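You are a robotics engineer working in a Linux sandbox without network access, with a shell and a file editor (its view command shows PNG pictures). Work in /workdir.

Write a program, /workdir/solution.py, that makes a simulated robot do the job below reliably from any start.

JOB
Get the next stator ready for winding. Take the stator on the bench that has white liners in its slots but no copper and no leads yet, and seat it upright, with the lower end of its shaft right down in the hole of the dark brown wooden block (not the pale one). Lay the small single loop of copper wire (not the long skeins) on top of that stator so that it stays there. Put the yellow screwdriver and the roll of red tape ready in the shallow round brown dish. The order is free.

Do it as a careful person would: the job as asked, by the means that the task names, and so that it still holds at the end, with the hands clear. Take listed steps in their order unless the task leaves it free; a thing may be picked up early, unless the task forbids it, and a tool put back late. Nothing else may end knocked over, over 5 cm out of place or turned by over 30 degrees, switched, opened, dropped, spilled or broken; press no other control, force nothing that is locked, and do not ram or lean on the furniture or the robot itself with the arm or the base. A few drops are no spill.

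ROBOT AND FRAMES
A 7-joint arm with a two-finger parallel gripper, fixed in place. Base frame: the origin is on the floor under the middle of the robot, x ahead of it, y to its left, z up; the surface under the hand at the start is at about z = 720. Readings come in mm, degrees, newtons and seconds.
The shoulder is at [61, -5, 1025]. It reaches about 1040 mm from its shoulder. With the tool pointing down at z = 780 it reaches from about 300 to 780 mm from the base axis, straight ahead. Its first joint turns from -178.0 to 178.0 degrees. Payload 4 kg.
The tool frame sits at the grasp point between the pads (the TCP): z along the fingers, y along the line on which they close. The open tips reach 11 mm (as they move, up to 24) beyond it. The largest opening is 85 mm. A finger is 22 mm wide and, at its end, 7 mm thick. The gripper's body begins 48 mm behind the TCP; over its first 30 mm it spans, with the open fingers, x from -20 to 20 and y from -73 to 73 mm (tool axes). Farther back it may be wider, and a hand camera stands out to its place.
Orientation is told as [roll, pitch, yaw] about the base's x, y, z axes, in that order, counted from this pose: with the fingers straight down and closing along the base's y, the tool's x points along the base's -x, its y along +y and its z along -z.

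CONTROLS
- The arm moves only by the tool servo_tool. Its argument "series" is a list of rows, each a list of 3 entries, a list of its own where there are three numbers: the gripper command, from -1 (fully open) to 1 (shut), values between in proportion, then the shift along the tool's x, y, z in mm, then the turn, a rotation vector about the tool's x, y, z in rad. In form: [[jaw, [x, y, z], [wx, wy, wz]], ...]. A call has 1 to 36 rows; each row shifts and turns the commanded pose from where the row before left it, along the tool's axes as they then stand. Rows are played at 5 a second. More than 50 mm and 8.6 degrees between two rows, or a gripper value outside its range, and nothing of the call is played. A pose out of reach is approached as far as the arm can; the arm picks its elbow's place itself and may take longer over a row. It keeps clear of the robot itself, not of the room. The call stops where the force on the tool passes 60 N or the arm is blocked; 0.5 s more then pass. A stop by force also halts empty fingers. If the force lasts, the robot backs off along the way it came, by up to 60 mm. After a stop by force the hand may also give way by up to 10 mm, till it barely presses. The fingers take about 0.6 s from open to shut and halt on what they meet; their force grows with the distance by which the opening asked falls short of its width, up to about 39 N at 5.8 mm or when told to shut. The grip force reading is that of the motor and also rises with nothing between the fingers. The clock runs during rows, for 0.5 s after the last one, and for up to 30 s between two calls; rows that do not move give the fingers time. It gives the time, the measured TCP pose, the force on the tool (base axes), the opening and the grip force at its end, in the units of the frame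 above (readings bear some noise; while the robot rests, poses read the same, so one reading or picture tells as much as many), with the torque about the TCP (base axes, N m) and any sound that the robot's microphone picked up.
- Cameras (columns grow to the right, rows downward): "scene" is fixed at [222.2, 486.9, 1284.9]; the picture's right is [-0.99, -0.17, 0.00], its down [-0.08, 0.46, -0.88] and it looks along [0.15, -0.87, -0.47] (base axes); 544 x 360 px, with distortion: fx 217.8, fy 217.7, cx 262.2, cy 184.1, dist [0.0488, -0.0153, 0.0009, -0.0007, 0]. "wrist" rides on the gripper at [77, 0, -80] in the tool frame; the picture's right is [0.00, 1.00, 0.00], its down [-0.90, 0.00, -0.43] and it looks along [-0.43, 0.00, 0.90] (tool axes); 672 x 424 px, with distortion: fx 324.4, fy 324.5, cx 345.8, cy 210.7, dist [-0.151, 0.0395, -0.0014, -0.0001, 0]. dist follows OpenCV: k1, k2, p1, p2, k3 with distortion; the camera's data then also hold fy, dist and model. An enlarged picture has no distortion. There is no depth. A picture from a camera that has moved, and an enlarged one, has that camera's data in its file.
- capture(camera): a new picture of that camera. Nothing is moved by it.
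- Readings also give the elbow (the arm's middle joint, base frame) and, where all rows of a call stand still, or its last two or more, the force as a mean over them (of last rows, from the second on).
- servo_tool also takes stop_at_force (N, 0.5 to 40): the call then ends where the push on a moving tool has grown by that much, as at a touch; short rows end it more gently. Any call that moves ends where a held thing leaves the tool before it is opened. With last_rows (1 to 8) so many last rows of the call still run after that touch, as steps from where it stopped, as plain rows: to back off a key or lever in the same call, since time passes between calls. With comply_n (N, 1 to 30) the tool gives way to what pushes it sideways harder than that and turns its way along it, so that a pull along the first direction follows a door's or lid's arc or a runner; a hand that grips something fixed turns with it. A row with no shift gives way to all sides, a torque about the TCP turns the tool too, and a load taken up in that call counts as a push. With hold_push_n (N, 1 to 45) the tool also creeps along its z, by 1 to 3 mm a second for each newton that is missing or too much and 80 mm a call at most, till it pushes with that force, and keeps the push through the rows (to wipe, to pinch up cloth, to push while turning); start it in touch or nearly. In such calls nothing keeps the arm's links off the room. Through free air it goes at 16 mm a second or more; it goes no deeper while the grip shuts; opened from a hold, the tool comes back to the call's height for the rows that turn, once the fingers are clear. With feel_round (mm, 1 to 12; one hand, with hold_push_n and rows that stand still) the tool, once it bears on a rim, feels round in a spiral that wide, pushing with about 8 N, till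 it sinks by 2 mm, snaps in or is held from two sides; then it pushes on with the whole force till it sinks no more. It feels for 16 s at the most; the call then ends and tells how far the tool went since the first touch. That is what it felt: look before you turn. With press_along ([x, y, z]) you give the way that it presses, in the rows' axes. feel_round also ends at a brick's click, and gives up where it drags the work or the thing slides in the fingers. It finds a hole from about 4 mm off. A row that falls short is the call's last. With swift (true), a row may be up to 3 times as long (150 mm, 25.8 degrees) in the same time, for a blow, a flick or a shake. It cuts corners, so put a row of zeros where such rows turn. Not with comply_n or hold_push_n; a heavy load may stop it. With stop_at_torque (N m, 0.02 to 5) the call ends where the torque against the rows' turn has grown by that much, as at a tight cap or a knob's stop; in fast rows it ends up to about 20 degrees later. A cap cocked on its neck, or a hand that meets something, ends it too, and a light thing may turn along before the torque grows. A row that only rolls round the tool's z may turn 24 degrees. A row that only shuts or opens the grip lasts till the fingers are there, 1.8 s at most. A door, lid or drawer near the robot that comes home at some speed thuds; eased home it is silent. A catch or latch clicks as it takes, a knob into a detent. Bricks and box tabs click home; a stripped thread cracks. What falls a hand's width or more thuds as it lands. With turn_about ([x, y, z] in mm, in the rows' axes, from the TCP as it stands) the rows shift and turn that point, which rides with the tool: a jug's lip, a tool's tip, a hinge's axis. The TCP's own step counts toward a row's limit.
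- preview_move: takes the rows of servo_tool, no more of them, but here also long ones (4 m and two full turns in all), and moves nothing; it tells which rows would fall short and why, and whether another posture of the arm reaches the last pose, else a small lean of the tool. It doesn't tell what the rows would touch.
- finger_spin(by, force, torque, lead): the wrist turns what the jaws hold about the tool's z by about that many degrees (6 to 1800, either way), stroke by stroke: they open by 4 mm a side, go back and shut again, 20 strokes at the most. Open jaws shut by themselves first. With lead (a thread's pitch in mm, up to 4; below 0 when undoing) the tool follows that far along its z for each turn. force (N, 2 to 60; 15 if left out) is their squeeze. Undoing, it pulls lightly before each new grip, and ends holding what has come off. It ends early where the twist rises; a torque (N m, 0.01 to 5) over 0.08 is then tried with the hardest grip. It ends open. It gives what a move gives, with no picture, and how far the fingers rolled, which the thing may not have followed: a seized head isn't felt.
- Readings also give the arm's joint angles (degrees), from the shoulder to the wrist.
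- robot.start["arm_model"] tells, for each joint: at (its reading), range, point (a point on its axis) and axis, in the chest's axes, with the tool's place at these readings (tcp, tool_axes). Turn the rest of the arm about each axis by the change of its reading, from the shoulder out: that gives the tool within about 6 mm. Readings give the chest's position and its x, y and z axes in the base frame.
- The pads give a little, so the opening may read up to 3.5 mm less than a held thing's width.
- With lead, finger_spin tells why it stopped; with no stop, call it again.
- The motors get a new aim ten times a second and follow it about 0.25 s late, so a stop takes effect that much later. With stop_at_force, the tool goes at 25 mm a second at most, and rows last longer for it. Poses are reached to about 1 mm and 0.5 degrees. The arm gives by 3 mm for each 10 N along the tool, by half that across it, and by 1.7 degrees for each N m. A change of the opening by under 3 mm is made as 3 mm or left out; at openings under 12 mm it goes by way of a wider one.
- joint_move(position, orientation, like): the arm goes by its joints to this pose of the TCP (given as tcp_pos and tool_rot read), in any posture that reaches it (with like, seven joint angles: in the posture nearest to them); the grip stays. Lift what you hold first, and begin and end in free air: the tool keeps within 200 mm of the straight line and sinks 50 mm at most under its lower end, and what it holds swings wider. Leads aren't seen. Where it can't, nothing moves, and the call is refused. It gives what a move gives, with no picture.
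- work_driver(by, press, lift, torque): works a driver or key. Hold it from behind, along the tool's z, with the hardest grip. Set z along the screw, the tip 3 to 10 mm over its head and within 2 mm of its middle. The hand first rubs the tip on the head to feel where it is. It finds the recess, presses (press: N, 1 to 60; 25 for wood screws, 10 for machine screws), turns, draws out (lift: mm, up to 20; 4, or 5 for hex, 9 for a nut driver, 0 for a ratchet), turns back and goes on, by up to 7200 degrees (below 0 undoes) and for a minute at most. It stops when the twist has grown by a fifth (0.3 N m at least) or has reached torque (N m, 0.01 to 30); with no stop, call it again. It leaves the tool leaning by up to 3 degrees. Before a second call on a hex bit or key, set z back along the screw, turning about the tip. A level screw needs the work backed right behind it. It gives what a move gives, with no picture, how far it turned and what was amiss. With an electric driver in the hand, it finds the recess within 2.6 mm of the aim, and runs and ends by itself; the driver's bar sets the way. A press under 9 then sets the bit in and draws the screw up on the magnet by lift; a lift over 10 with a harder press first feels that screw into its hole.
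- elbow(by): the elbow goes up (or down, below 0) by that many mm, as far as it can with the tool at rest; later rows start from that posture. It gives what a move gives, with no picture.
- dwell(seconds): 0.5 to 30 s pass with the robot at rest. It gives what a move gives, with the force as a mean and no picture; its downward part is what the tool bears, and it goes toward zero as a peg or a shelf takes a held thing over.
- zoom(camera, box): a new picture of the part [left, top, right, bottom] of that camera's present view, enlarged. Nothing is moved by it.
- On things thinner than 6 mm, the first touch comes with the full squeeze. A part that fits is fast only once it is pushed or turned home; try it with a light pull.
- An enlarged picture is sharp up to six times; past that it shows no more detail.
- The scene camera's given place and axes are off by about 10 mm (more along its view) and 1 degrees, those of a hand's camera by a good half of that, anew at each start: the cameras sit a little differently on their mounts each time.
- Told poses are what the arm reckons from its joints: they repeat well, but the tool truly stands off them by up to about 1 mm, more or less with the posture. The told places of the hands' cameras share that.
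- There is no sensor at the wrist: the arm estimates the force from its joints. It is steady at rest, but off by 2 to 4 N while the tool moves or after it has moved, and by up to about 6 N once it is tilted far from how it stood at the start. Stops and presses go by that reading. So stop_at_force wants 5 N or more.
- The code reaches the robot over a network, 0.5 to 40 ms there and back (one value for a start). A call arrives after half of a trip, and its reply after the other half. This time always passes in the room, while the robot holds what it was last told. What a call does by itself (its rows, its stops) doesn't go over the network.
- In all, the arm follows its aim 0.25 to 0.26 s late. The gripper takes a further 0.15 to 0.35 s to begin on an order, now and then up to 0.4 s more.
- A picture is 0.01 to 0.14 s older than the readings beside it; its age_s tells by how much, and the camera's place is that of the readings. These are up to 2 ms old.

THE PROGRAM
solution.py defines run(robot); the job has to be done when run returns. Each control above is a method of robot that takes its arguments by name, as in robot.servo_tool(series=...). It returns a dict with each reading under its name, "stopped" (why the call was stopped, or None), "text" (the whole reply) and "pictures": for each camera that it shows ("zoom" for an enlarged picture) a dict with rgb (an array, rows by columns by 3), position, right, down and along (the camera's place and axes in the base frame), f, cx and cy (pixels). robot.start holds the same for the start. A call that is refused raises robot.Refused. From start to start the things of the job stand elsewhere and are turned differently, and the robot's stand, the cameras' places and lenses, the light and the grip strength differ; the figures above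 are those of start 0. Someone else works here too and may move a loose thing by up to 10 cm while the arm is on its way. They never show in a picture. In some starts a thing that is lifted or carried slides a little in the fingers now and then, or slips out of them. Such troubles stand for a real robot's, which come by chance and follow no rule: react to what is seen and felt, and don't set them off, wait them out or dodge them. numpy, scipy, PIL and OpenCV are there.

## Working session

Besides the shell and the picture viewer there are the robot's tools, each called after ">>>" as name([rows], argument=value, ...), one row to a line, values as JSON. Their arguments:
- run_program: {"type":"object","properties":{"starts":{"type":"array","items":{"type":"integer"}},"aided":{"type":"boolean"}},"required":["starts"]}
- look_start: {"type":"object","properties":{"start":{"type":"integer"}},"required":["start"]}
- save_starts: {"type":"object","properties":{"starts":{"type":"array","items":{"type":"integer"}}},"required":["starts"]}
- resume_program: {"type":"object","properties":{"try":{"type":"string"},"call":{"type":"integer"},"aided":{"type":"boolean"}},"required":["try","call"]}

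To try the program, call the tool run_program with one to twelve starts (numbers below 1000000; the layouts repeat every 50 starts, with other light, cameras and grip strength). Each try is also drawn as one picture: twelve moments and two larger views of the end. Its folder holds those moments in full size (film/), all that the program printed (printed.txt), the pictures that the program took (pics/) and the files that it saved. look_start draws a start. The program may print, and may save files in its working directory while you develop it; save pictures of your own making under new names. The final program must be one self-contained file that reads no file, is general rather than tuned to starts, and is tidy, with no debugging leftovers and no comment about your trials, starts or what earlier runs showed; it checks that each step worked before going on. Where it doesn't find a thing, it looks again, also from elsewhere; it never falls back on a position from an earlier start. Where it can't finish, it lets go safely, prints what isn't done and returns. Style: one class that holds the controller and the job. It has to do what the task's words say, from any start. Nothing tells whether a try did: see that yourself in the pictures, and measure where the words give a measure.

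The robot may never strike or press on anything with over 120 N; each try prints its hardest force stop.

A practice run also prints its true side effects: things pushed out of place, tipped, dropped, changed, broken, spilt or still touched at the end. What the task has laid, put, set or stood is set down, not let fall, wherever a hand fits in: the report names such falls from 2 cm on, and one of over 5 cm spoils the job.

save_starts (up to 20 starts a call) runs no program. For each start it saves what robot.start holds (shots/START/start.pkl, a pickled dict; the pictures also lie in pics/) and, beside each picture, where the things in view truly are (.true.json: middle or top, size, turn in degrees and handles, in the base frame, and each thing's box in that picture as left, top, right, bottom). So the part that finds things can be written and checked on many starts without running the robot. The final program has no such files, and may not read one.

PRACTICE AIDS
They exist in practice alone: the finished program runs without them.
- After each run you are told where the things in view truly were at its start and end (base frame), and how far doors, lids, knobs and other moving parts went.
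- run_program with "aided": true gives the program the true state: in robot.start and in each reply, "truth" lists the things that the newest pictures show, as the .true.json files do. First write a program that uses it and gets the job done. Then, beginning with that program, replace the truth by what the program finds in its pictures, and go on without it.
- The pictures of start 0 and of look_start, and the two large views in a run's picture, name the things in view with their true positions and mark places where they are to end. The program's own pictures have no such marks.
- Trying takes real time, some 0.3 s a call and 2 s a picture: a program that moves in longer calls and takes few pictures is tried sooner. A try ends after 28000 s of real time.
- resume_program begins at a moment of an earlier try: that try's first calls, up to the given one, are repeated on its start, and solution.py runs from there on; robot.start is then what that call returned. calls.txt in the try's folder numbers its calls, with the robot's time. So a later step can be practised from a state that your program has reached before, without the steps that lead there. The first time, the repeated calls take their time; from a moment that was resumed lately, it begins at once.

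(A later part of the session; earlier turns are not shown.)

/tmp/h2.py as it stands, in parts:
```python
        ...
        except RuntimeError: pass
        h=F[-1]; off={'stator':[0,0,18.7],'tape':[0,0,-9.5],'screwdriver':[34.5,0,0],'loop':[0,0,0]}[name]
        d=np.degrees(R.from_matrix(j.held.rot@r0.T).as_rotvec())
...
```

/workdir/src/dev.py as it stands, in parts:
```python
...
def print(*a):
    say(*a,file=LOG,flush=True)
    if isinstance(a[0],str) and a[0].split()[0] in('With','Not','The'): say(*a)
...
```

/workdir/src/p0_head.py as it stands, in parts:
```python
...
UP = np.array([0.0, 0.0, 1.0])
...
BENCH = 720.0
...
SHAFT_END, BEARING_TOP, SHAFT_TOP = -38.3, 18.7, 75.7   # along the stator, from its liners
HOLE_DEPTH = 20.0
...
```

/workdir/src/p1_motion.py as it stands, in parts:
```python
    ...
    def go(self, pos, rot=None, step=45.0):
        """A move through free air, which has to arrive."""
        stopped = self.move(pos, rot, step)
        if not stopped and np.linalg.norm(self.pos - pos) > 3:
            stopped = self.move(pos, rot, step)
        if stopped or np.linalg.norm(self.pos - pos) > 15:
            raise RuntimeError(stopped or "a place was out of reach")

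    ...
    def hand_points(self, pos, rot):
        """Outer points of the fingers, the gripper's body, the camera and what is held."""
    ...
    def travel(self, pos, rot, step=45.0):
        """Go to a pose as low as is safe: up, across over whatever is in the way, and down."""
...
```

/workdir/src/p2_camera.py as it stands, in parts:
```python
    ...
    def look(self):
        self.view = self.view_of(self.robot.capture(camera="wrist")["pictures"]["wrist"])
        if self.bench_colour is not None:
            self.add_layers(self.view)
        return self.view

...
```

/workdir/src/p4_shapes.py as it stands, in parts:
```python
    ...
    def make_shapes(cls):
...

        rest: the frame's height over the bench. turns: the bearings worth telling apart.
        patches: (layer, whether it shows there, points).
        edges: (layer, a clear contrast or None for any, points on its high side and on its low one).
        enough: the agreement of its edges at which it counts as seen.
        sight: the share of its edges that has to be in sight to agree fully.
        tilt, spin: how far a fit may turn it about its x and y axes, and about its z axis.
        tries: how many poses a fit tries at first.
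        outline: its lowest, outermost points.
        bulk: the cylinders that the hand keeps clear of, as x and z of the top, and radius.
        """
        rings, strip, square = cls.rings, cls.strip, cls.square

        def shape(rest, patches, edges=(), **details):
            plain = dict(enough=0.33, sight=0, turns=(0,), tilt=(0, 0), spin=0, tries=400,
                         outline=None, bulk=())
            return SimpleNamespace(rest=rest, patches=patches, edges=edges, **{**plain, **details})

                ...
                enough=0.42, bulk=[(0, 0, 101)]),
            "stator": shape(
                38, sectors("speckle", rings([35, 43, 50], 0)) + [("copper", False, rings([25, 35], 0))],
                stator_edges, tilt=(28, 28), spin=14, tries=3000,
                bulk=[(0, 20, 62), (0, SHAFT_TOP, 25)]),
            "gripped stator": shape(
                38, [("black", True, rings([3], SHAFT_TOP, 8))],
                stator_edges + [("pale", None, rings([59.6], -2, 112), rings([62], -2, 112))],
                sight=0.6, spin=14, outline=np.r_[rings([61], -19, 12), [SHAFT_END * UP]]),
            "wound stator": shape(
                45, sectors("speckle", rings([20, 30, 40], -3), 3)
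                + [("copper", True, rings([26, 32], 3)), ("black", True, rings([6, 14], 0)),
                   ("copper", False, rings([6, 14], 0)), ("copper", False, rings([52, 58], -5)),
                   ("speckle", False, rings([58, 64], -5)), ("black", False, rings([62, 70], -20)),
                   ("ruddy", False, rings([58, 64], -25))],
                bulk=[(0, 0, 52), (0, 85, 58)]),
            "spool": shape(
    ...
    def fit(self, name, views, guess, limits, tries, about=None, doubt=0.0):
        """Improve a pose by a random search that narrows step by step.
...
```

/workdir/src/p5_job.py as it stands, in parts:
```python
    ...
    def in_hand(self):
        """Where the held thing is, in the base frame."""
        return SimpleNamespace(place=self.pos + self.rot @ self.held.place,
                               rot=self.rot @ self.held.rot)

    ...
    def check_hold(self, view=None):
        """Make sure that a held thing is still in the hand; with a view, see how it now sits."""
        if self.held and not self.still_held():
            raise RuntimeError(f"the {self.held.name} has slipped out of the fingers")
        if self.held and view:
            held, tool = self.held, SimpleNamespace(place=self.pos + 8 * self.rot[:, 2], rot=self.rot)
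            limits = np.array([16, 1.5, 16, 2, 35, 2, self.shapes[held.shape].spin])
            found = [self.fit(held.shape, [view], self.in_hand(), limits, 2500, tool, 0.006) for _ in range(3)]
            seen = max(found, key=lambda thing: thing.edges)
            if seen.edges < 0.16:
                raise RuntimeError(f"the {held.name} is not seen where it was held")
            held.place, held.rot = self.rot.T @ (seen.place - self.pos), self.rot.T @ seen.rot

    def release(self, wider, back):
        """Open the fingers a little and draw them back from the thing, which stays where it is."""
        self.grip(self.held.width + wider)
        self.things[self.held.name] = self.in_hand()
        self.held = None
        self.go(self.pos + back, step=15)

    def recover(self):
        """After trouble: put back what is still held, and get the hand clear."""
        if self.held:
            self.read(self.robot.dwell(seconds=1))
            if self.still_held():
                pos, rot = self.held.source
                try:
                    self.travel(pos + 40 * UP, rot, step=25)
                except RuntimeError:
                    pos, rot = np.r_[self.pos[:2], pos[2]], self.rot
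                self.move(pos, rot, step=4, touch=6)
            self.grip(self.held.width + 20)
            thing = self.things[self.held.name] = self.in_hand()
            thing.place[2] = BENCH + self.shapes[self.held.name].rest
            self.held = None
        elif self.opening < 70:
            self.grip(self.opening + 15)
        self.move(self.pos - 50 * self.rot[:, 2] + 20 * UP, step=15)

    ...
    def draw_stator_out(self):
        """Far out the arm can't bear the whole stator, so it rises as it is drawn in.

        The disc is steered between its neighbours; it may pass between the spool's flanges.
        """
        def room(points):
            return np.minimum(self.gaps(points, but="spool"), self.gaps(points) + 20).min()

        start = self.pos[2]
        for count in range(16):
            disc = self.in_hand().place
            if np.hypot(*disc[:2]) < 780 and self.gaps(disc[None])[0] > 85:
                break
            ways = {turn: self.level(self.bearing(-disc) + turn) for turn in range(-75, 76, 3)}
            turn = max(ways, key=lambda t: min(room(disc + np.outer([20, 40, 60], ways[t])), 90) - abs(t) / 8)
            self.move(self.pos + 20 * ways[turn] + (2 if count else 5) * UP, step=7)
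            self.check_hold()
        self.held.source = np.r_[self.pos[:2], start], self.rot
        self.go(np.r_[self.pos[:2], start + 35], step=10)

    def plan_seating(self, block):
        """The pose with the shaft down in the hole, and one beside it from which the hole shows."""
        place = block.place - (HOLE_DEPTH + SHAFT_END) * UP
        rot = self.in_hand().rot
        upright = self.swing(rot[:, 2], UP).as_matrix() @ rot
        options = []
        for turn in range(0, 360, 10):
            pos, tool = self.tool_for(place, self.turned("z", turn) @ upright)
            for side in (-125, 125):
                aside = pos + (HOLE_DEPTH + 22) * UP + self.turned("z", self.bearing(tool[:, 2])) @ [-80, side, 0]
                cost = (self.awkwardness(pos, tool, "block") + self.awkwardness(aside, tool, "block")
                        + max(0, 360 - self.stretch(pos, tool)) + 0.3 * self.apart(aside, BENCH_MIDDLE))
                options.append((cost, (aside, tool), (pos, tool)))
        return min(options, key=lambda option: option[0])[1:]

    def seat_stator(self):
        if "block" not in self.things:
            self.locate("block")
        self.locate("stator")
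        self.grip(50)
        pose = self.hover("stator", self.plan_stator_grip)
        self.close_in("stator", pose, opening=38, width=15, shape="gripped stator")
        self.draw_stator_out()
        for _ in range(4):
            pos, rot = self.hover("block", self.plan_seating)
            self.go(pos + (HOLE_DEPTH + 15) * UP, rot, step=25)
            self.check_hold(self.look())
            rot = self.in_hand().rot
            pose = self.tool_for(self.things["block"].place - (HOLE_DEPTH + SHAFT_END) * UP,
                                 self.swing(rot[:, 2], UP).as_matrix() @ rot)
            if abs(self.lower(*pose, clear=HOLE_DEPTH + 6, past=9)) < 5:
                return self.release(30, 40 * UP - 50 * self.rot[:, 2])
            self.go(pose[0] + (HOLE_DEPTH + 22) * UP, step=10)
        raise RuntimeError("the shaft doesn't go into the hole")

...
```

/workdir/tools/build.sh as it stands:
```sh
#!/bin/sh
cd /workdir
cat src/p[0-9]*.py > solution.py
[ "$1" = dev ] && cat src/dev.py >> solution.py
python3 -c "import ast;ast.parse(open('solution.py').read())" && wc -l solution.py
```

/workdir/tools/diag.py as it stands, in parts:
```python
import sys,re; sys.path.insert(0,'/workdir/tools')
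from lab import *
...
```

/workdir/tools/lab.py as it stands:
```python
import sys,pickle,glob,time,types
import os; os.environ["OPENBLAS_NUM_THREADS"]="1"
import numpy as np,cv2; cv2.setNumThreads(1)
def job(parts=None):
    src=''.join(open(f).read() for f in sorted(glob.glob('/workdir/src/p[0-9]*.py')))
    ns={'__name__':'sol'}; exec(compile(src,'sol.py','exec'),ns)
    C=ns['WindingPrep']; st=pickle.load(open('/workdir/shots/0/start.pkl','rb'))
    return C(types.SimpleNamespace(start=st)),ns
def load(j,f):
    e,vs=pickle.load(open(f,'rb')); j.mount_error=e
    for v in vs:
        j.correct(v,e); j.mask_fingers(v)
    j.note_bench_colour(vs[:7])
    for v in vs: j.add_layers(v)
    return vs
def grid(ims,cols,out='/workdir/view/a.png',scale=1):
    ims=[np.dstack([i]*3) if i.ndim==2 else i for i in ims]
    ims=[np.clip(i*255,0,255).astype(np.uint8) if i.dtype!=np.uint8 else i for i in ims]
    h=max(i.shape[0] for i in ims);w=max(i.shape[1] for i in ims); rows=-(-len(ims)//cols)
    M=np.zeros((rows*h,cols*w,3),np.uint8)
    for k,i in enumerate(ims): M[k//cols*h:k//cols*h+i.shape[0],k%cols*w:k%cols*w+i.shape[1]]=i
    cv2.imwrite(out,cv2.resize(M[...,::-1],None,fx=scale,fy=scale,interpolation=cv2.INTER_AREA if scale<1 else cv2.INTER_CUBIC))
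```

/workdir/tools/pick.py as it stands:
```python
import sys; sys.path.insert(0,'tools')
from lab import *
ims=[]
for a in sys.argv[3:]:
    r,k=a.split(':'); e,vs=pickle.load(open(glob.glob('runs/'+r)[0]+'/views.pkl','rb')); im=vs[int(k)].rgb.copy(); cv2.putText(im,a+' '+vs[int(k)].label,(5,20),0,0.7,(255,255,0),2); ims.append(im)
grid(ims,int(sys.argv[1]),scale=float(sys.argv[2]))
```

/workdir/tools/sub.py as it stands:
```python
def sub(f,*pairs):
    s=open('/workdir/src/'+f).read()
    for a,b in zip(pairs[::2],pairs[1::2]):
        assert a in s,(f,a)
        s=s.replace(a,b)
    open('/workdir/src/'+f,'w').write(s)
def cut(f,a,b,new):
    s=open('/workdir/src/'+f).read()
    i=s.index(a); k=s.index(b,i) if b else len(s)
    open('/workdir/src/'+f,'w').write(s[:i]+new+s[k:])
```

```bash
cd /workdir; sed -n 84,150p runs/021_start33/log.txt | cut -c1-190; python3 tools/pick.py 2 1 021_start33:$(grep -n "LOOK" runs/021_start33/log.txt | awk -F'[: ]+' '$1>105{print $4; exit}') 2>/dev/null; grep LOOK runs/021_start33/log.txt | sed -n 15,26p
```

```text
  #56 servo t=118 [859.1  71.3 919.4] [  -0.   30. -160.] op 50.4 F [-2.1  0.9 -0.5] q [-11  60 -38  47  30  50   5] 
  #57 servo t=121 [873.8  92.9 882.4] [-13.  43. 137.] op 50.4 F [-1.6 -0.1  0.9] q [ 19  59   6  57  41  36 -84] 
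  #58 LOOK 14 hover
NOTE stator (array([905.3,  88.8, 759.6]), 'yaw -1 tilt 18.4 p0.74 e0.65')
  #59 servo t=123 [873.8  92.7 882.6] [-13.  43. 137.] op 38.5 F [-1.6 -0.2  1. ] q [ 19  59   6  57  41  36 -84] 
  #60 servo t=125 [885.8  87.6 832. ] [-12.  43. 137.] op 38.5 F [-0.3 -1.7  0.9] q [ 19  64   8  55  42  33 -86] 
  #61 servo t=127 [912.3  75.4 804.7] [-13.  43. 137.] op 38.5 F [-1.  -0.3  1.8] q [ 16  70   7  47  40  34 -82] 
  #62 servo t=129 [912.4  75.5 804.8] [-12.  43. 137.] op 14.0 F [-0.8 -0.2  2. ] q [ 16  70   7  47  40  34 -82] 
  #63 servo t=130 [891.9  76.6 805.5] [-12.  43. 137.] op 14.0 F [ 1.   0.8 -6.7] q [ 18  67  10  54  41  31 -86] 
  #64 servo t=132 [872.2  77.5 805.7] [-12.  43. 137.] op 14.0 F [ -1.3   0.6 -10. ] q [ 20  65  12  60  42  28 -90] 
  #65 servo t=133 [852.2  81.7 805.7] [-12.  43. 137.] op 14.0 F [ -1.3  -0.3 -10.3] q [ 22  63  13  66  46  26 -95] 
  #66 servo t=134 [833.5  87.6 806.9] [-12.  43. 137.] op 14.0 F [ -0.6  -1.4 -11.1] q [ 25  61  16  70  46  24 -98] 
  #67 servo t=136 [816.5  92.6 821.8] [-12.  44. 137.] op 14.4 F [-2.1 -2.7  3.2] q [  28   58   18   75   47   22 -100] 
  #68 servo t=137 [798.3 104.7 821.7] [-13.  43. 136.] op 14.4 F [1.8 0.1 2.7] q [  31   57   21   79   47   20 -104] 
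  #69 servo t=138 [780.7 113.6 823.2] [-13.  44. 137.] op 14.4 F [ 2.  -2.2  4.6] q [  34   56   23   82   47   20 -106] 
  #70 servo t=140 [762.8 123.2 823.5] [-12.  44. 137.] op 14.4 F [ 1.7 -3.7  0.4] q [  37   55   25   85   48   19 -108] 
  #71 servo t=141 [743.7 130.5 823.4] [-12.  43. 137.] op 14.4 F [ 0.7  1.5 -5. ] q [  40   54   27   88   48   18 -110] 
  #72 servo t=142 [742.7 127.5 843.6] [-12.  43. 137.] op 14.4 F [-2.5 -2.9  2.1] q [  39   52   25   88   47   20 -107] 
  #73 servo t=143 [744.6 129.2 843.3] [-12.  43. 137.] op 14.4 F [-4.4 -3.9  6.9] q [  39   52   25   87   47   21 -107] 
  #74 servo t=144 [743.4 132.7 861.1] [-12.  43. 137.] op 14.4 F [ -2.6   0.2 -12.1] q [  38   50   24   87   46   23 -105] 
  #75 servo t=146 [745.5 129.7 868.9] [-12.  43. 137.] op 14.4 F [ -2.3   0.  -12.8] q [  38   49   23   87   46   23 -104] 
  #76 servo t=152 [548.9  41.7 871.5] [  1.  60. -93.] op 14.4 F [ -1.5   0.9 -10.9] q [-61  93 -92  89  37  64  72] 
  #77 servo t=152 [550.5  42.6 872.8] [ -0.  60. -93.] op 14.4 F [ -1.6   1.  -11.3] q [-60  92 -92  88  37  65  72] 
      truth lined stator [551.0, 53.0, 806.0] 42.0 5
      truth stator bearing [551.0, 54.0, 803.0] None None
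      truth thick copper skein [834.0, -256.0, 724.0] None None
  #78 LOOK 15 hover
HOLD stator [-45.3   0.2  21. ] moved [-4.   0.2 -2.6] turned [ 1.2  0.3 -3.3] e0.21 p0.87
NOTE block (array([429.6, 129.6, 765. ]), 'yaw 0 tilt 0.0 p0.82 e0.61')
  #79 servo t=157 [432.1 133.9 869.5] [ -4.  60. -96.] op 14.4 F [ 1.4  1.2 -7.6] q [-64  88 -86 117  42  42  57] 
      truth lined stator [432.0, 141.0, 802.0] 43.0 0
      truth stator bearing [432.0, 141.0, 799.0] None None
      truth dark varnishing stand [370.0, 158.0, 742.0] -94.0 0
  #80 LOOK 16 seat_stator
HOLD stator [-45.3  -2.   20.7] moved [ 0.  -2.2 -0.3] turned [-1.3 -0.2  2.7] e0.15 p0.87
  #81 servo t=159 [432.5 133.8 869.1] [ -1.  60. -94.] op 14.4 F [-2.5 -0.3 16.7] q [-65  89 -86 117  43  41  58] 
  #82 servo t=160 [433.4 134.  861.7] [ -2.  60. -94.] op 14.4 F [-1.9  0.  26.4] q [-64  90 -85 117  43  41  59] 
  #83 servo t=162 [432.6 133.7 859.1] [ -2.  60. -94.] op 14.4 F [-1.8  1.5 -7.5] q [-65  90 -84 117  43  41  59] stopped in row 4: the force on the tool changed by as much as was asked; the
LOWER 26.2
  #84 servo t=163 [431.7 135.9 873.9] [ -1.  59. -94.] op 14.4 F [ -0.3   1.9 -12.3] q [-64  87 -86 118  42  41  57] 
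  #85 servo t=164 [552.7  48.4 874.8] [ -2.  60. -94.] op 14.4 F [ -1.2   1.5 -12.1] q [-59  91 -91  88  36  64  72] 
      truth lined stator [552.0, 54.0, 817.0] 43.0 1
      truth stator bearing [552.0, 54.0, 814.0] None None
  #86 LOOK 17 hover
HOLD stator [-45.7  -4.4  17.4] moved [-0.4 -2.4 -3.3] turned [10.4 -3.  -3.9] e0.18 p0.87
NOTE block (array([369.6, 157.6, 765. ]), 'yaw -4 tilt 0.0 p0.82 e0.63')
  #87 servo t=168 [507.   98.6 874.2] [  2.  63. -81.] op 14.4 F [ -2.3   1.2 -11.7] q [-56  94 -91  92  35  66  76] 
      truth lined stator [507.0, 107.0, 817.0] 53.0 2
      truth stator bearing [507.0, 107.0, 814.0] None None
  #88 LOOK 18 hover
HOLD stator [-46.3  -3.8  16.4] moved [-0.6  0.6 -1. ] turned [ 0.5 -0.4 -0.5] e0.18 p0.76
NOTE block (array([370. , 157.1, 765. ]), 'yaw -5 tilt 0.0 p0.85 e0.63')
  #89 servo t=172 [372.6 163.8 867.3] [  3.  63. -80.] op 14.4 F [ -0.6   0.9 -11.3] q [-63  93 -86 122  42  44  63] 
      truth lined stator [373.0, 173.0, 810.0] 53.0 3
      truth stator bearing [373.0, 173.0, 807.0] None None
      truth dark varnishing stand [312.0, 171.0, 742.0] -89.0 0
  #90 LOOK 19 seat_stator
HOLD stator [-46.3  -3.8  16.4] moved [0. 0. 0.] turned [0. 0. 0.] e0.12 p0.76
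With the stator: the stator is not seen where it was held.
  #91 dwell t=176 [372.5 163.5 867.1] [  3.  63. -81.] op 14.4 F [  1.    1.2 -10.4] q [-63  93 -86 122  42  44  63] 
  #92 servo t=177 [371.9 164.5 868.7] [  2.  63. -81.] op 14.4 F [ -1.3   0.4 -11.8] q [-63  93 -86 122  42  44  63] 
  #93 servo t=183 [743.6 129.1 868.6] [-12.  43. 138.] op 14.4 F [ -1.5  -0.4 -10.1] q [ 41  50  29  88  36  20 -96] 
  #94 servo t=184 [744.  130.6 845.5] [-13.  43. 137.] op 14.4 F [ -1.2  -0.6 -11.5] q [ 43  53  32  88  35  17 -99] 
  #95 servo t=186 [744.  131.4 835.8] [-13.  44. 137.] op 14.4 F [-0.6 -1.  -6.2] q [  44   54   33   89   35   16 -100] stopped in row 6: the force on the tool changed by as much as was ask
  #96 servo t=188 [743.8 130.4 833.9] [-13.  43. 137.] op 33.5 F [-1.1 -0.5  2. ] q [  43   54   33   89   35   16 -100] 
  #97 servo t=189 [712.2 146.2 889.1] [-13.  43. 137.] op 33.5 F [-0.2 -0.6  0.3] q [ 47  47  33  92  35  21 -98] 
  #98 servo t=191 [712.2 146.2 889. ] [-13.  43. 137.] op 85.3 F [-0.3 -0.6  0.5] q [ 47  47  33  92  35  21 -98] 
  #78 LOOK 15 hover
  #80 LOOK 16 seat_stator
  #86 LOOK 17 hover
  #88 LOOK 18 hover
  #90 LOOK 19 seat_stator
  #100 LOOK 20 overlook
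  #103 LOOK 21 overlook
  #106 LOOK 22 hover
  #112 LOOK 23 overlook
  #114 LOOK 24 hover
  #124 LOOK 25 hover
  #126 LOOK 26 hover
```

```bash
cd /workdir; cat > /tmp/sl.py <<'E'
import pickle,glob,numpy as np,os
for r in sorted(glob.glob('runs/0[12]*')):
    if not os.path.exists(r+'/views.pkl'): continue
    try: e,vs=pickle.load(open(r+'/views.pkl','rb'))
    except Exception: continue
    out=[]
    for k,v in enumerate(vs):
        h=getattr(v,'held',None)
        if h and h.name=='stator' and 'lined stator' in getattr(v,'truth',{}):
            t=v.truth['lined stator']; out.append('%d:%.0f/%s'%(k,v.pos[2]-t['centre'][2]-28,t['tilt']))
    if out: print(r[5:],*out)
E
python3 /tmp/sl.py | awk '{printf "%s | ", $0} END {print ""}'; python3 tools/pick.py 2 1 021_start33:15 021_start33:16 021_start33:17 021_start33:24
```

```text
012_start1 15:2/11 16:2/1 | 013_start1 19:14/7 20:17/6 | 014_start0 18:4/1 19:4/1 | 014_start2 15:20/0 16:17/19 | 014_start3 15:4/2 16:0/27 17:1/22 18:1/22 19:1/22 20:1/22 24:4/10 25:4/1 | 014_start4 15:10/4 16:14/1 | 014_start5 15:5/2 16:5/1 | 014_start6 15:4/1 16:-2/33 17:0/22 18:0/21 19:-0/21 20:0/21 24:4/1 25:-1/31 26:1/21 27:1/21 28:0/21 29:1/21 33:5/3 34:0/26 | 015_start10 15:1/2 16:1/2 17:1/2 18:1/0 19:1/0 20:1/0 21:1/1 22:0/1 23:1/1 24:1/0 25:1/0 26:1/0 27:1/0 28:0/0 29:1/0 33:1/12 34:1/12 35:2/1 36:2/1 37:2/0 38:1/0 | 015_start11 18:1/1 19:1/0 | 015_start12 18:1/1 19:1/0 | 015_start13 21:2/5 22:2/5 23:2/5 24:2/1 25:2/1 | 015_start6 16:-0/1 17:-0/0 | 015_start7 15:2/6 16:2/0 | 015_start8 15:2/5 16:2/0 | 015_start9 16:0/1 17:1/0 | 016_start14 15:-2/0 16:-2/1 | 016_start15 15:2/7 16:3/0 | 016_start16 15:-0/0 16:0/1 | 016_start17 15:0/1 16:-0/0 | 016_start18 15:-1/11 16:-0/0 | 016_start19 15:1/7 16:1/0 | 016_start20 15:0/0 16:1/0 | 016_start21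 15:5/5 16:6/0 | 016_start22 15:2/14 16:1/2 | 016_start23 16:0/13 17:0/0 | 016_start24 15:7/12 16:12/0 | 016_start25 15:0/0 16:-1/0 | 019_start15 15:6/6 16:7/0 | 019_start18 18:3/11 19:9/2 | 019_start23 15:5/5 16:5/0 | 019_start26 15:2/0 16:2/0 | 019_start27 18:2/10 19:3/0 | 019_start38 15:1/2 16:1/0 | 020_start26 15:1/0 16:1/1 | 020_start29 15:1/10 16:2/0 | 020_start30 15:6/3 16:6/0 | 020_start31 18:12/5 19:18/1 20:13/17 21:16/13 22:16/9 23:16/9 24:20/2 25:20/4 43:1/1 44:1/0 | 020_start32 15:4/9 16:4/1 | 020_start33 15:4/7 16:9/2 17:10/11 18:10/15 19:9/16 20:9/16 21:12/6 22:12/11 26:1/0 27:1/0 28:6/0 29:7/0 30:6/15 31:5/15 32:5/15 33:6/14 37:2/0 38:1/0 | 020_start34 18:4/10 19:4/0 | 020_start36 15:5/3 16:5/0 | 020_start37 18:3/3 19:3/0 | 020_start39 15:2/2 16:2/0 | 021_start28 15:6/8 16:6/1 | 021_start31 18:0/0 19:2/1 | 021_start33 15:39/5 16:40/0 17:30/1 18:29/2 19:29/3 25:2/0 26:2/0 27:2/1 | 021_start35 15:2/1 16:2/0 | 021_start50 15:2/4 16:8/1 | 021_start51 15:3/10 16:3/0 | 
```

View /workdir/view/a.png

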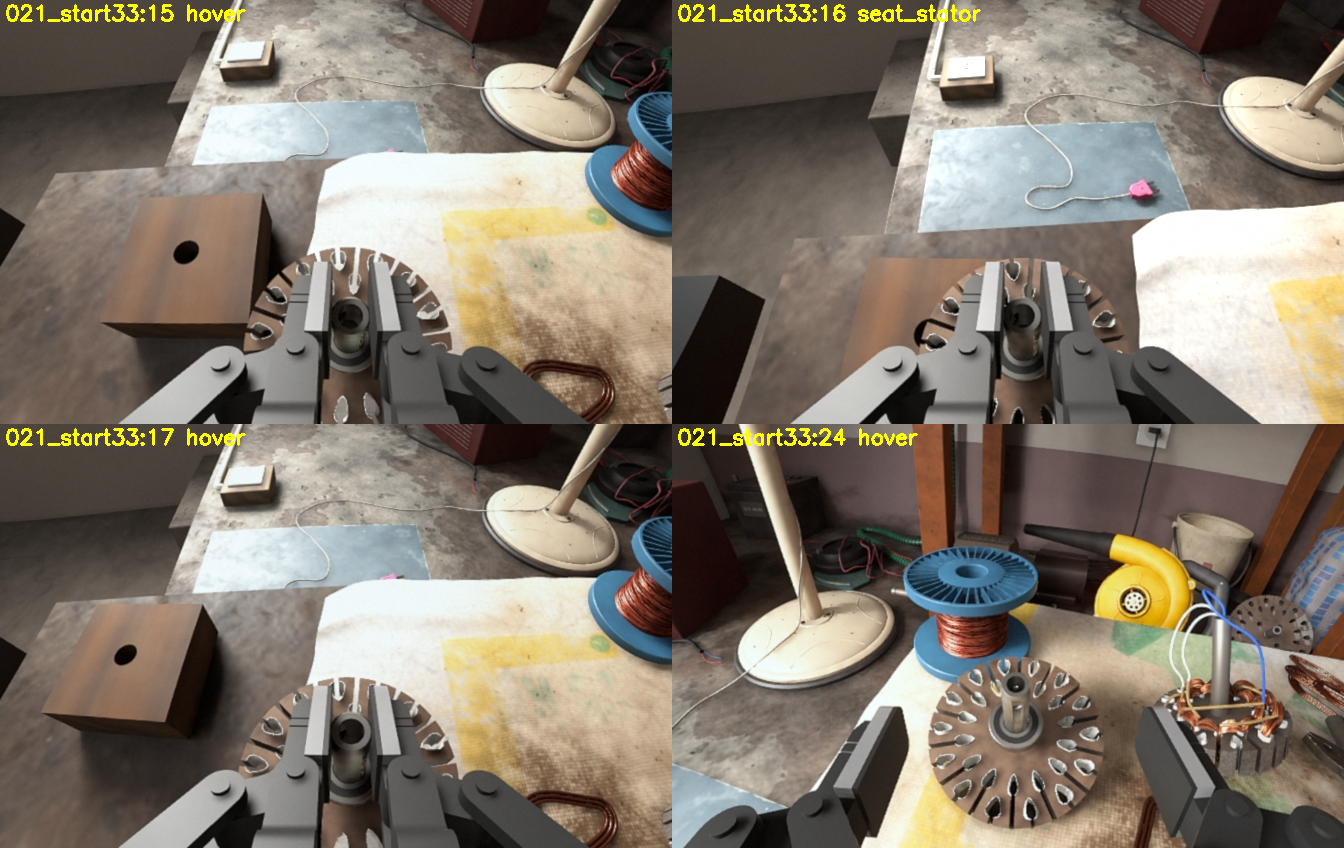

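```bash
cd /workdir; python3 - <<'E'
import sys; sys.path.insert(0,'/workdir/tools')
from sub import *
cut('p5_job.py','        if self.held and view:\n','    def release(','''        if self.held and view:
            held, shape, was = self.held, self.shapes[self.held.shape], self.in_hand()
            tool = SimpleNamespace(place=self.pos + 8 * self.rot[:, 2], rot=self.rot)
            limits, found = [16, 1.5, 16, 2, 35, 2, shape.spin], []
            for slide in (0, 0, 0, *shape.slides):
                guess = SimpleNamespace(place=was.place - slide * was.rot[:, 2], rot=was.rot)
                found.append(self.fit(held.shape, [view], guess, limits, 2500, tool, doubt=0.006))
            seen = max(found, key=lambda thing: thing.edges)
            if seen.edges < 0.2:
                raise RuntimeError(f"the {held.name} is not seen where it was held")
            held.place, held.rot = self.rot.T @ (seen.place - self.pos), self.rot.T @ seen.rot

''')
sub('p4_shapes.py','''                         outline=None, bulk=())''','''                         slides=(), outline=None, bulk=())''',
'''sight=0.6, spin=14, outline''','''sight=0.6, spin=14, slides=(12, 24, 24, 36, 36),
                outline''',
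'''        outline: its lowest''','''        slides: how far down its z axis it is looked for in the hand, where it may have slid.
        outline: its lowest''')
E
sed -n '/def check_hold/,/def release/p' src/p5_job.py; sed -i 's/h=F\[-1\];/h=max(F,key=lambda f:f.edges);/' /tmp/h2.py; (python3 /tmp/h2.py stator '021_start3[13]' & python3 /tmp/h2.py stator '021_start[25]' > /tmp/o2; wait; cat /tmp/o2)
```

```text
    def check_hold(self, view=None):
        """Make sure that a held thing is still in the hand; with a view, see how it now sits."""
        if self.held and not self.still_held():
            raise RuntimeError(f"the {self.held.name} has slipped out of the fingers")
        if self.held and view:
            held, shape, was = self.held, self.shapes[self.held.shape], self.in_hand()
            tool = SimpleNamespace(place=self.pos + 8 * self.rot[:, 2], rot=self.rot)
            limits, found = [16, 1.5, 16, 2, 35, 2, shape.spin], []
            for slide in (0, 0, 0, *shape.slides):
                guess = SimpleNamespace(place=was.place - slide * was.rot[:, 2], rot=was.rot)
                found.append(self.fit(held.shape, [view], guess, limits, 2500, tool, doubt=0.006))
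            seen = max(found, key=lambda thing: thing.edges)
            if seen.edges < 0.2:
                raise RuntimeError(f"the {held.name} is not seen where it was held")
            held.place, held.rot = self.rot.T @ (seen.place - self.pos), self.rot.T @ seen.rot

    def release(self, wider, back):
021_start31 18 | [0.4 0.4 0.8] tilt 1.1/0 e0.39 0.39 0.39 0.35 0.34 0.33 0.22 0.21 p0.87 moved [1.3 0.4 1.2] [-0.8  0.2  1.2] 2.9s
021_start31 19 | [1.2 0.9 2.9] tilt 0.2/1 e0.29 0.29 0.29 0.25 0.23 0.23 0.09 0.09 p0.87 moved [0.  0.4 0.1] [-0.  -0.  -0.1] 2.8s
021_start33 15 | [-0.8  0.1  0. ] tilt 5.8/5 e0.21 0.21 0.22 0.22 0.33 0.34 0.35 0.35 p0.87 moved [-26.4  -0.6  29.7] [ 2.2  5.7 -1.4] 2.8s
021_start33 16 | [ -0.2  21.5 -19.5] tilt 17.3/0 e0.16 0.17 0.16 0.17 0.18 0.17 0.14 0.14 p0.87 moved [0. 0. 0.] [0. 0. 0.] 2.9s
021_start33 17 | [  1.1   6.5 -16.4] tilt 1.9/1 e0.19 0.19 0.19 0.20 0.17 0.17 0.17 0.17 p0.86 moved [-5.9  1.6  4.5] [ 0.8 -3.5 -1. ] 2.9s
021_start33 18 | [ -3.    7.3 -15.3] tilt 4.7/2 e0.21 0.21 0.22 0.21 0.18 0.19 0.13 0.15 p0.87 moved [ 0.6 -4.1 -0.8] [-2.  -0.6  4.4] 3.0s
021_start33 19 | [ -3.1   7.2 -15. ] tilt 4.8/3 e0.18 0.18 0.18 0.17 0.14 0.12 0.12 0.12 p0.87 moved [0. 0. 0.] [0. 0. 0.] 3.0s
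021_start33 25 | [-0.7 -1.   1.8] tilt 0.6/0 e0.32 0.32 0.32 0.27 0.26 0.26 0.19 0.19 p0.87 moved [ 0.4 -0.7  0.3] [-0.1  0.2  0.4] 3.1s
021_start33 26 | [-0.  -1.2  1.8] tilt 0.5/0 e0.37 0.37 0.37 0.37 0.28 0.29 0.18 0.18 p0.87 moved [0.1 0.5 0.2] [-0.1  0.2 -0.4] 3.1s
021_start33 27 | [-0.5 -1.2  1.6] tilt 0.2/1 e0.29 0.29 0.29 0.28 0.23 0.22 0.11 0.11 p0.87 moved [ 0.1 -0.4  0.2] [ 0.3 -0.2  0.1] 3.1s
021_start28 15 | [ 0.1 -2.4  2.7] tilt 8.3/8 e0.48 0.48 0.48 0.48 0.47 0.48 0.21 0.22 p0.87 moved [1.6 0.5 6.9] [-0.8  8.2  0.3] 2.8s
021_start28 16 | [ 1.  -1.5  2.1] tilt 0.6/1 e0.38 0.38 0.38 0.38 0.37 0.19 0.17 0.17 p0.87 moved [-0.4 -0.6  0.1] [0.1 0.1 0. ] 2.9s
021_start50 15 | [-0.7  0.3  1.6] tilt 4.0/4 e0.40 0.40 0.40 0.40 0.32 0.32 0.22 0.21 p0.87 moved [ 2.3 -0.2  3.3] [-1.7  3.7  0.8] 2.9s
021_start50 16 | [0.2 0.4 1.7] tilt 1.5/1 e0.31 0.31 0.31 0.31 0.23 0.23 0.17 0.18 p0.87 moved [-3.5  0.4  3.5] [ 0.8  1.3 -0.9] 3.2s
021_start51 15 | [-0.2 -0.7  1.6] tilt 9.5/10 e0.52 0.53 0.52 0.52 0.30 0.31 0.17 0.17 p0.79 moved [ 2.9 -0.4  7.2] [-0.7  9.6  0.4] 3.2s
021_start51 16 | [-0.5 -0.4  1. ] tilt 0.4/0 e0.44 0.44 0.44 0.44 0.17 0.19 0.18 0.18 p0.87 moved [ 0.  -0.2  0.3] [-0.2  0.5 -0.3] 3.2s
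```

```bash
cd /workdir; python3 - <<'E'
import sys; sys.path.insert(0,'/workdir/tools')
from sub import *
sub('p5_job.py','''                try:
                    self.travel(pos + 40 * UP, rot, step=25)
''','''                sunk = max(0, BENCH - self.hand_points(pos, rot)[:, 2].min())
                try:
                    self.travel(pos + (35 + sunk) * UP, rot, step=25)
''',
'''        self.go(np.r_[self.pos[:2], start + 35], step=10)
''','''        self.go(np.r_[self.pos[:2], start + 35], step=10)
        self.check_hold(self.look())
        if -self.held.place @ self.held.rot[:, 2] > SHAFT_TOP - 8:
            raise RuntimeError("the stator has slid to the end of its shaft")
''',
'(HOLE_DEPTH + 22) * UP + self.turned','(HOLE_DEPTH + 26) * UP + self.turned',
'self.go(pos + (HOLE_DEPTH + 15) * UP, rot, step=25)','self.go(pos + (HOLE_DEPTH + 20) * UP, rot, step=25)',
'self.go(pose[0] + (HOLE_DEPTH + 22) * UP, step=10)','self.go(pose[0] + (HOLE_DEPTH + 26) * UP, step=10)')
E
tools/build.sh dev
```

```text
1076 solution.py
```

>>> run_program(starts=[33,83,133,81,52,54], aided=true)

```text
start 33: the program ran to its end; ended at 240 s after 119 calls; force stops 0; side effects: none; picture: runs/022_start33/film.png
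truly, at the start (base frame, mm): taped screwdriver middle [706.0, -118.0, 729.0], turned 21.0 degrees; ceiling fan cover middle [324.0, -143.0, 740.0], turned 99.0 degrees; insulating tape middle [361.0, -376.0, 729.0], turned -171.0 degrees; lined stator middle [909.0, 83.0, 776.0], turned -81.0 degrees; dark varnishing stand bore top [430.0, 130.0, 744.0], turned -90.0 degrees; small copper coil middle [714.0, 16.0, 723.0]; dark varnishing stand middle [430.0, 130.0, 742.0], turned -90.0 degrees; stator lead middle [827.0, -13.0, 825.0]; stator lead middle [831.0, 14.0, 810.0]; stator lead middle [837.0, 19.0, 808.0]; woven sack middle [757.0, -43.0, 721.0], its own corners [[537.0, 246.0, 721.0], [558.0, -331.0, 722.0], [982.0, -348.0, 721.0], [995.0, 266.0, 721.0]], 100% lying open; flowered oilcloth middle [761.0, -57.0, 720.0], its own corners [[549.0, 236.0, 720.0], [566.0, -357.0, 720.0], [978.0, -363.0, 720.0], [985.0, 244.0, 720.0]], 100% lying open; half-wound stator middle [820.0, -18.0, 778.0], turned -91.0 degrees
truly, at the end (base frame, mm): taped screwdriver middle [293.0, -141.0, 751.0], turned -149.0 degrees; ceiling fan cover middle [324.0, -143.0, 740.0], turned 99.0 degrees; insulating tape middle [314.0, -183.0, 733.0], turned -176.0 degrees; lined stator middle [431.0, 129.0, 802.0], turned 41.0 degrees; dark varnishing stand bore top [430.0, 130.0, 744.0], turned -90.0 degrees; small copper coil middle [433.0, 131.0, 795.0]; stator bearing middle [431.0, 129.0, 799.0], turned to 0.2 degrees (shut 0.0, open 360.0); dark varnishing stand middle [430.0, 130.0, 742.0], turned -90.0 degrees; tool drawer middle [410.0, -51.0, 586.0], slid to 0.0 (shut 0.0, open 320.0); woven sack middle [757.0, -43.0, 721.0], its own corners [[540.0, 245.0,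 721.0], [558.0, -330.0, 722.0], [982.0, -348.0, 721.0], [995.0, 266.0, 721.0]], 100% lying open; stator lead middle [831.0, 14.0, 810.0]; flowered oilcloth middle [761.0, -57.0, 720.0], its own corners [[550.0, 236.0, 720.0], [566.0, -357.0, 720.0], [978.0, -363.0, 720.0], [985.0, 244.0, 720.0]], 100% lying open; stator lead middle [837.0, 19.0, 808.0]
truly, parts that move: pliers handle turns from 0 (shut) to 32 (open) degrees: -0 at the start, -0 to -0 on the way, 0 at the end; stator bearing turns from 0 (shut) to 360 (open) degrees: 0 at the start, 0 to 0.2 on the way, 0.2 at the end; tape drawer slides from 0 (shut) to 320 (open) mm: 0 at the start, 0 to 0 on the way, 0 at the end; tool drawer slides from 0 (shut) to 320 (open) mm: 0 at the start, 0 to 0 on the way, 0 at the end
The job is done.

start 83: the program ran to its end; ended at 248 s after 131 calls; force stops 0; side effects: none; picture: runs/022_start83/film.png
truly, at the start (base frame, mm): taped screwdriver middle [706.0, -118.0, 729.0], turned 21.0 degrees; ceiling fan cover middle [324.0, -143.0, 740.0], turned 99.0 degrees; insulating tape middle [361.0, -376.0, 729.0], turned -171.0 degrees; lined stator middle [909.0, 83.0, 776.0], turned -81.0 degrees; dark varnishing stand bore top [430.0, 130.0, 744.0], turned -90.0 degrees; small copper coil middle [714.0, 16.0, 723.0]
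truly, at the end (base frame, mm): taped screwdriver middle [295.0, -133.0, 751.0], turned 119.0 degrees; ceiling fan cover middle [324.0, -143.0, 740.0], turned 99.0 degrees; insulating tape middle [337.0, -96.0, 737.0], turned -167.0 degrees; lined stator middle [431.0, 130.0, 802.0], turned 31.0 degrees; small copper coil middle [433.0, 132.0, 791.0]; stator bearing middle [431.0, 130.0, 799.0], turned to 0.2 degrees (shut 0.0, open 360.0); dark varnishing stand middle [430.0, 130.0, 742.0], turned -90.0 degrees; tool drawer middle [410.0, -51.0, 586.0], slid to 0.0 (shut 0.0, open 320.0); woven sack middle [757.0, -43.0, 721.0], its own corners [[539.0, 246.0, 721.0], [558.0, -330.0, 722.0], [982.0, -348.0, 721.0], [995.0, 266.0, 721.0]], 100% lying open; stator lead middle [831.0, 14.0, 810.0]; stator lead middle [837.0, 19.0, 808.0]; flowered oilcloth middle [761.0, -57.0, 720.0], its own corners [[549.0, 236.0, 720.0], [566.0, -357.0, 720.0], [978.0, -363.0, 720.0], [985.0, 244.0, 720.0]], 100% lying open
truly, parts that move: pliers handle turns from 0 (shut) to 32 (open) degrees: -0 at the start, -0 to -0 on the way, 0 at the end; stator bearing turns from 0 (shut) to 360 (open) degrees: 0 at the start, 0 to 0.2 on the way, 0.2 at the end; tape drawer slides from 0 (shut) to 320 (open) mm: 0 at the start, 0 to 0 on the way, 0 at the end; tool drawer slides from 0 (shut) to 320 (open) mm: 0 at the start, 0 to 0 on the way, 0 at the end
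With the tape: the fingers missed the tape.
The job is done.

start 133: the program ran to its end; ended at 232 s after 115 calls; force stops 0; side effects: none; picture: runs/022_start133/film.png
truly, at the start (base frame, mm): taped screwdriver middle [706.0, -118.0, 729.0], turned 21.0 degrees; ceiling fan cover middle [324.0, -143.0, 740.0], turned 99.0 degrees; insulating tape middle [361.0, -376.0, 729.0], turned -171.0 degrees; lined stator middle [909.0, 83.0, 776.0], turned -81.0 degrees; dark varnishing stand bore top [430.0, 130.0, 744.0], turned -90.0 degrees; small copper coil middle [714.0, 16.0, 723.0]; dark varnishing stand middle [430.0, 130.0, 742.0], turned -90.0 degrees
truly, at the end (base frame, mm): taped screwdriver middle [297.0, -135.0, 751.0], turned 139.0 degrees; ceiling fan cover middle [324.0, -143.0, 740.0], turned 99.0 degrees; insulating tape middle [335.0, -103.0, 733.0], turned -174.0 degrees; lined stator middle [431.0, 131.0, 802.0], turned 41.0 degrees; small copper coil middle [436.0, 135.0, 791.0]; stator bearing middle [431.0, 131.0, 799.0], turned to 0.1 degrees (shut 0.0, open 360.0); dark varnishing stand middle [430.0, 130.0, 742.0], turned -90.0 degrees; tool drawer middle [410.0, -51.0, 586.0], slid to 0.0 (shut 0.0, open 320.0); woven sack middle [757.0, -44.0, 721.0], its own corners [[540.0, 246.0, 721.0], [558.0, -331.0, 722.0], [982.0, -348.0, 721.0], [995.0, 266.0, 721.0]], 100% lying open; stator lead middle [827.0, -13.0, 825.0]; stator lead middle [831.0, 14.0, 810.0]; stator lead middle [837.0, 19.0, 808.0]; flowered oilcloth middle [762.0, -57.0, 720.0], its own corners [[550.0, 235.0, 720.0], [566.0, -357.0, 720.0], [978.0, -363.0, 720.0], [985.0, 244.0, 720.0]], 100% lying open
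truly, parts that move: pliers handle turns from 0 (shut) to 32 (open) degrees: -0 at the start, -0 to -0 on the way, -0 at the end; stator bearing turns from 0 (shut) to 360 (open) degrees: 0 at the start, 0 to 0.2 on the way, 0.1 at the end; tape drawer slides from 0 (shut) to 320 (open) mm: 0 at the start, 0 to 0 on the way, 0 at the end; tool drawer slides from 0 (shut) to 320 (open) mm: 0 at the start, 0 to 0 on the way, 0 at the end
The job is done.

start 81: the program ran to its end; ended at 237 s after 118 calls; force stops 0; side effects: none; picture: runs/022_start81/film.png
truly, at the start (base frame, mm): taped screwdriver middle [706.0, -168.0, 729.0], turned 21.0 degrees; ceiling fan cover middle [360.0, -295.0, 740.0], turned -134.0 degrees; insulating tape middle [473.0, -588.0, 729.0], turned 39.0 degrees; lined stator middle [909.0, 33.0, 776.0], turned -81.0 degrees; dark varnishing stand bore top [430.0, 80.0, 744.0], turned -90.0 degrees; small copper coil middle [714.0, -34.0, 723.0]; dark varnishing stand middle [430.0, 80.0, 742.0], turned -90.0 degrees
truly, at the end (base frame, mm): taped screwdriver middle [388.0, -298.0, 751.0], turned 29.0 degrees; ceiling fan cover middle [360.0, -295.0, 740.0], turned -134.0 degrees; insulating tape middle [360.0, -249.0, 736.0], turned 39.0 degrees; lined stator middle [432.0, 80.0, 802.0], turned 39.0 degrees; small copper coil middle [434.0, 82.0, 794.0]; stator bearing middle [432.0, 80.0, 799.0], turned to -0.0 degrees (shut 0.0, open 360.0); dark varnishing stand middle [430.0, 80.0, 742.0], turned -90.0 degrees; tool drawer middle [410.0, -101.0, 586.0], slid to 0.0 (shut 0.0, open 320.0); woven sack middle [757.0, -93.0, 721.0], its own corners [[539.0, 195.0, 721.0], [558.0, -380.0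, 722.0], [982.0, -397.0, 721.0], [995.0, 215.0, 721.0]], 100% lying open; stator lead middle [831.0, -36.0, 810.0]; stator lead middle [837.0, -31.0, 808.0]; flowered oilcloth middle [761.0, -107.0, 720.0], its own corners [[550.0, 185.0, 720.0], [566.0, -407.0, 720.0], [978.0, -413.0, 720.0], [985.0, 193.0, 720.0]], 100% lying open
truly, parts that move: pliers handle turns from 0 (shut) to 32 (open) degrees: -0 at the start, -0 to -0 on the way, 0 at the end; stator bearing turns from 0 (shut) to 360 (open) degrees: 0 at the start, 0 to 0 on the way, -0 at the end; tape drawer slides from 0 (shut) to 320 (open) mm: 0 at the start, 0 to 0 on the way, 0 at the end; tool drawer slides from 0 (shut) to 320 (open) mm: 0 at the start, 0 to 0 on the way, 0 at the end
The job is done.

start 52: the program ran to its end; ended at 229 s after 115 calls; force stops 0; side effects: none; picture: runs/022_start52/film.png
truly, at the start (base frame, mm): taped screwdriver middle [706.0, -168.0, 729.0], turned 21.0 degrees; ceiling fan cover middle [376.0, -131.0, 740.0], turned -166.0 degrees; insulating tape middle [382.0, -394.0, 729.0], turned 147.0 degrees; lined stator middle [909.0, 33.0, 776.0], turned -81.0 degrees; dark varnishing stand bore top [430.0, 80.0, 744.0], turned -90.0 degrees; small copper coil middle [714.0, -34.0, 723.0]
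truly, at the end (base frame, mm): taped screwdriver middle [405.0, -136.0, 751.0], turned 30.0 degrees; ceiling fan cover middle [376.0, -131.0, 740.0], turned -166.0 degrees; insulating tape middle [388.0, -86.0, 736.0], turned 147.0 degrees; lined stator middle [431.0, 80.0, 802.0], turned 38.0 degrees; small copper coil middle [435.0, 81.0, 791.0]; stator bearing middle [431.0, 80.0, 799.0], turned to 0.3 degrees (shut 0.0, open 360.0); dark varnishing stand middle [430.0, 80.0, 742.0], turned -90.0 degrees; tool drawer middle [410.0, -101.0, 586.0], slid to 0.0 (shut 0.0, open 320.0); woven sack middle [757.0, -93.0, 721.0], its own corners [[539.0, 196.0, 721.0], [558.0, -380.0, 722.0], [982.0, -398.0, 721.0], [995.0, 213.0, 721.0]], 100% lying open; stator lead middle [827.0, -63.0, 825.0]; flowered oilcloth middle [761.0, -107.0, 720.0], its own corners [[550.0, 186.0, 720.0], [566.0, -407.0, 720.0], [978.0, -413.0, 720.0], [985.0, 192.0, 720.0]], 100% lying open
truly, parts that move: pliers handle turns from 0 (shut) to 32 (open) degrees: -0 at the start, -0 to -0 on the way, 0 at the end; stator bearing turns from 0 (shut) to 360 (open) degrees: 0 at the start, 0 to 0.3 on the way, 0.3 at the end; tool drawer slides from 0 (shut) to 320 (open) mm: 0 at the start, 0 to 0 on the way, 0 at the end
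The job is done.

start 54: the program ran to its end; ended at 230 s after 117 calls; force stops 0; side effects: none; picture: runs/022_start54/film.png
truly, at the start (base frame, mm): taped screwdriver middle [706.0, -118.0, 729.0], turned 21.0 degrees; ceiling fan cover middle [376.0, -291.0, 740.0], turned 164.0 degrees; insulating tape middle [591.0, -457.0, 729.0], turned -62.0 degrees; lined stator middle [909.0, 83.0, 776.0], turned -81.0 degrees; dark varnishing stand bore top [430.0, 130.0, 744.0], turned -90.0 degrees; small copper coil middle [714.0, 16.0, 723.0]
truly, at the end (base frame, mm): taped screwdriver middle [406.0, -288.0, 752.0], turned 44.0 degrees; ceiling fan cover middle [376.0, -291.0, 740.0], turned 164.0 degrees; insulating tape middle [364.0, -247.0, 736.0], turned -60.0 degrees; lined stator middle [430.0, 132.0, 802.0], turned 42.0 degrees; dark varnishing stand bore top [430.0, 130.0, 744.0], turned -90.0 degrees; small copper coil middle [433.0, 134.0, 794.0]; stator bearing middle [430.0, 132.0, 799.0], turned to 0.1 degrees (shut 0.0, open 360.0); dark varnishing stand middle [430.0, 130.0, 742.0], turned -90.0 degrees; tool drawer middle [410.0, -51.0, 586.0], slid to 0.0 (shut 0.0, open 320.0); woven sack middle [757.0, -43.0, 721.0], its own corners [[538.0, 246.0, 721.0], [558.0, -330.0, 722.0], [982.0, -348.0, 721.0], [995.0, 266.0, 721.0]], 100% lying open; stator lead middle [827.0, -13.0, 825.0]; stator lead middle [831.0, 14.0, 810.0]; stator lead middle [837.0, 19.0, 808.0]; flowered oilcloth middle [761.0, -57.0, 720.0], its own corners [[549.0, 236.0, 720.0], [566.0, -357.0, 720.0], [978.0, -363.0, 720.0], [985.0, 244.0, 720.0]], 100% lying open
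truly, parts that move: pliers handle turns from 0 (shut) to 32 (open) degrees: -0 at the start, -0 to -0 on the way, 0 at the end; tool drawer slides from 0 (shut) to 320 (open) mm: 0 at the start, 0 to 0 on the way, 0 at the end; stator bearing turns from 0 (shut) to 360 (open) degrees: 0 at the start, 0 to 0.1 on the way, 0.1 at the end; tape drawer slides from 0 (shut) to 320 (open) mm: 0 at the start, 0 to 0 on the way, 0 at the end
The job is done.
```

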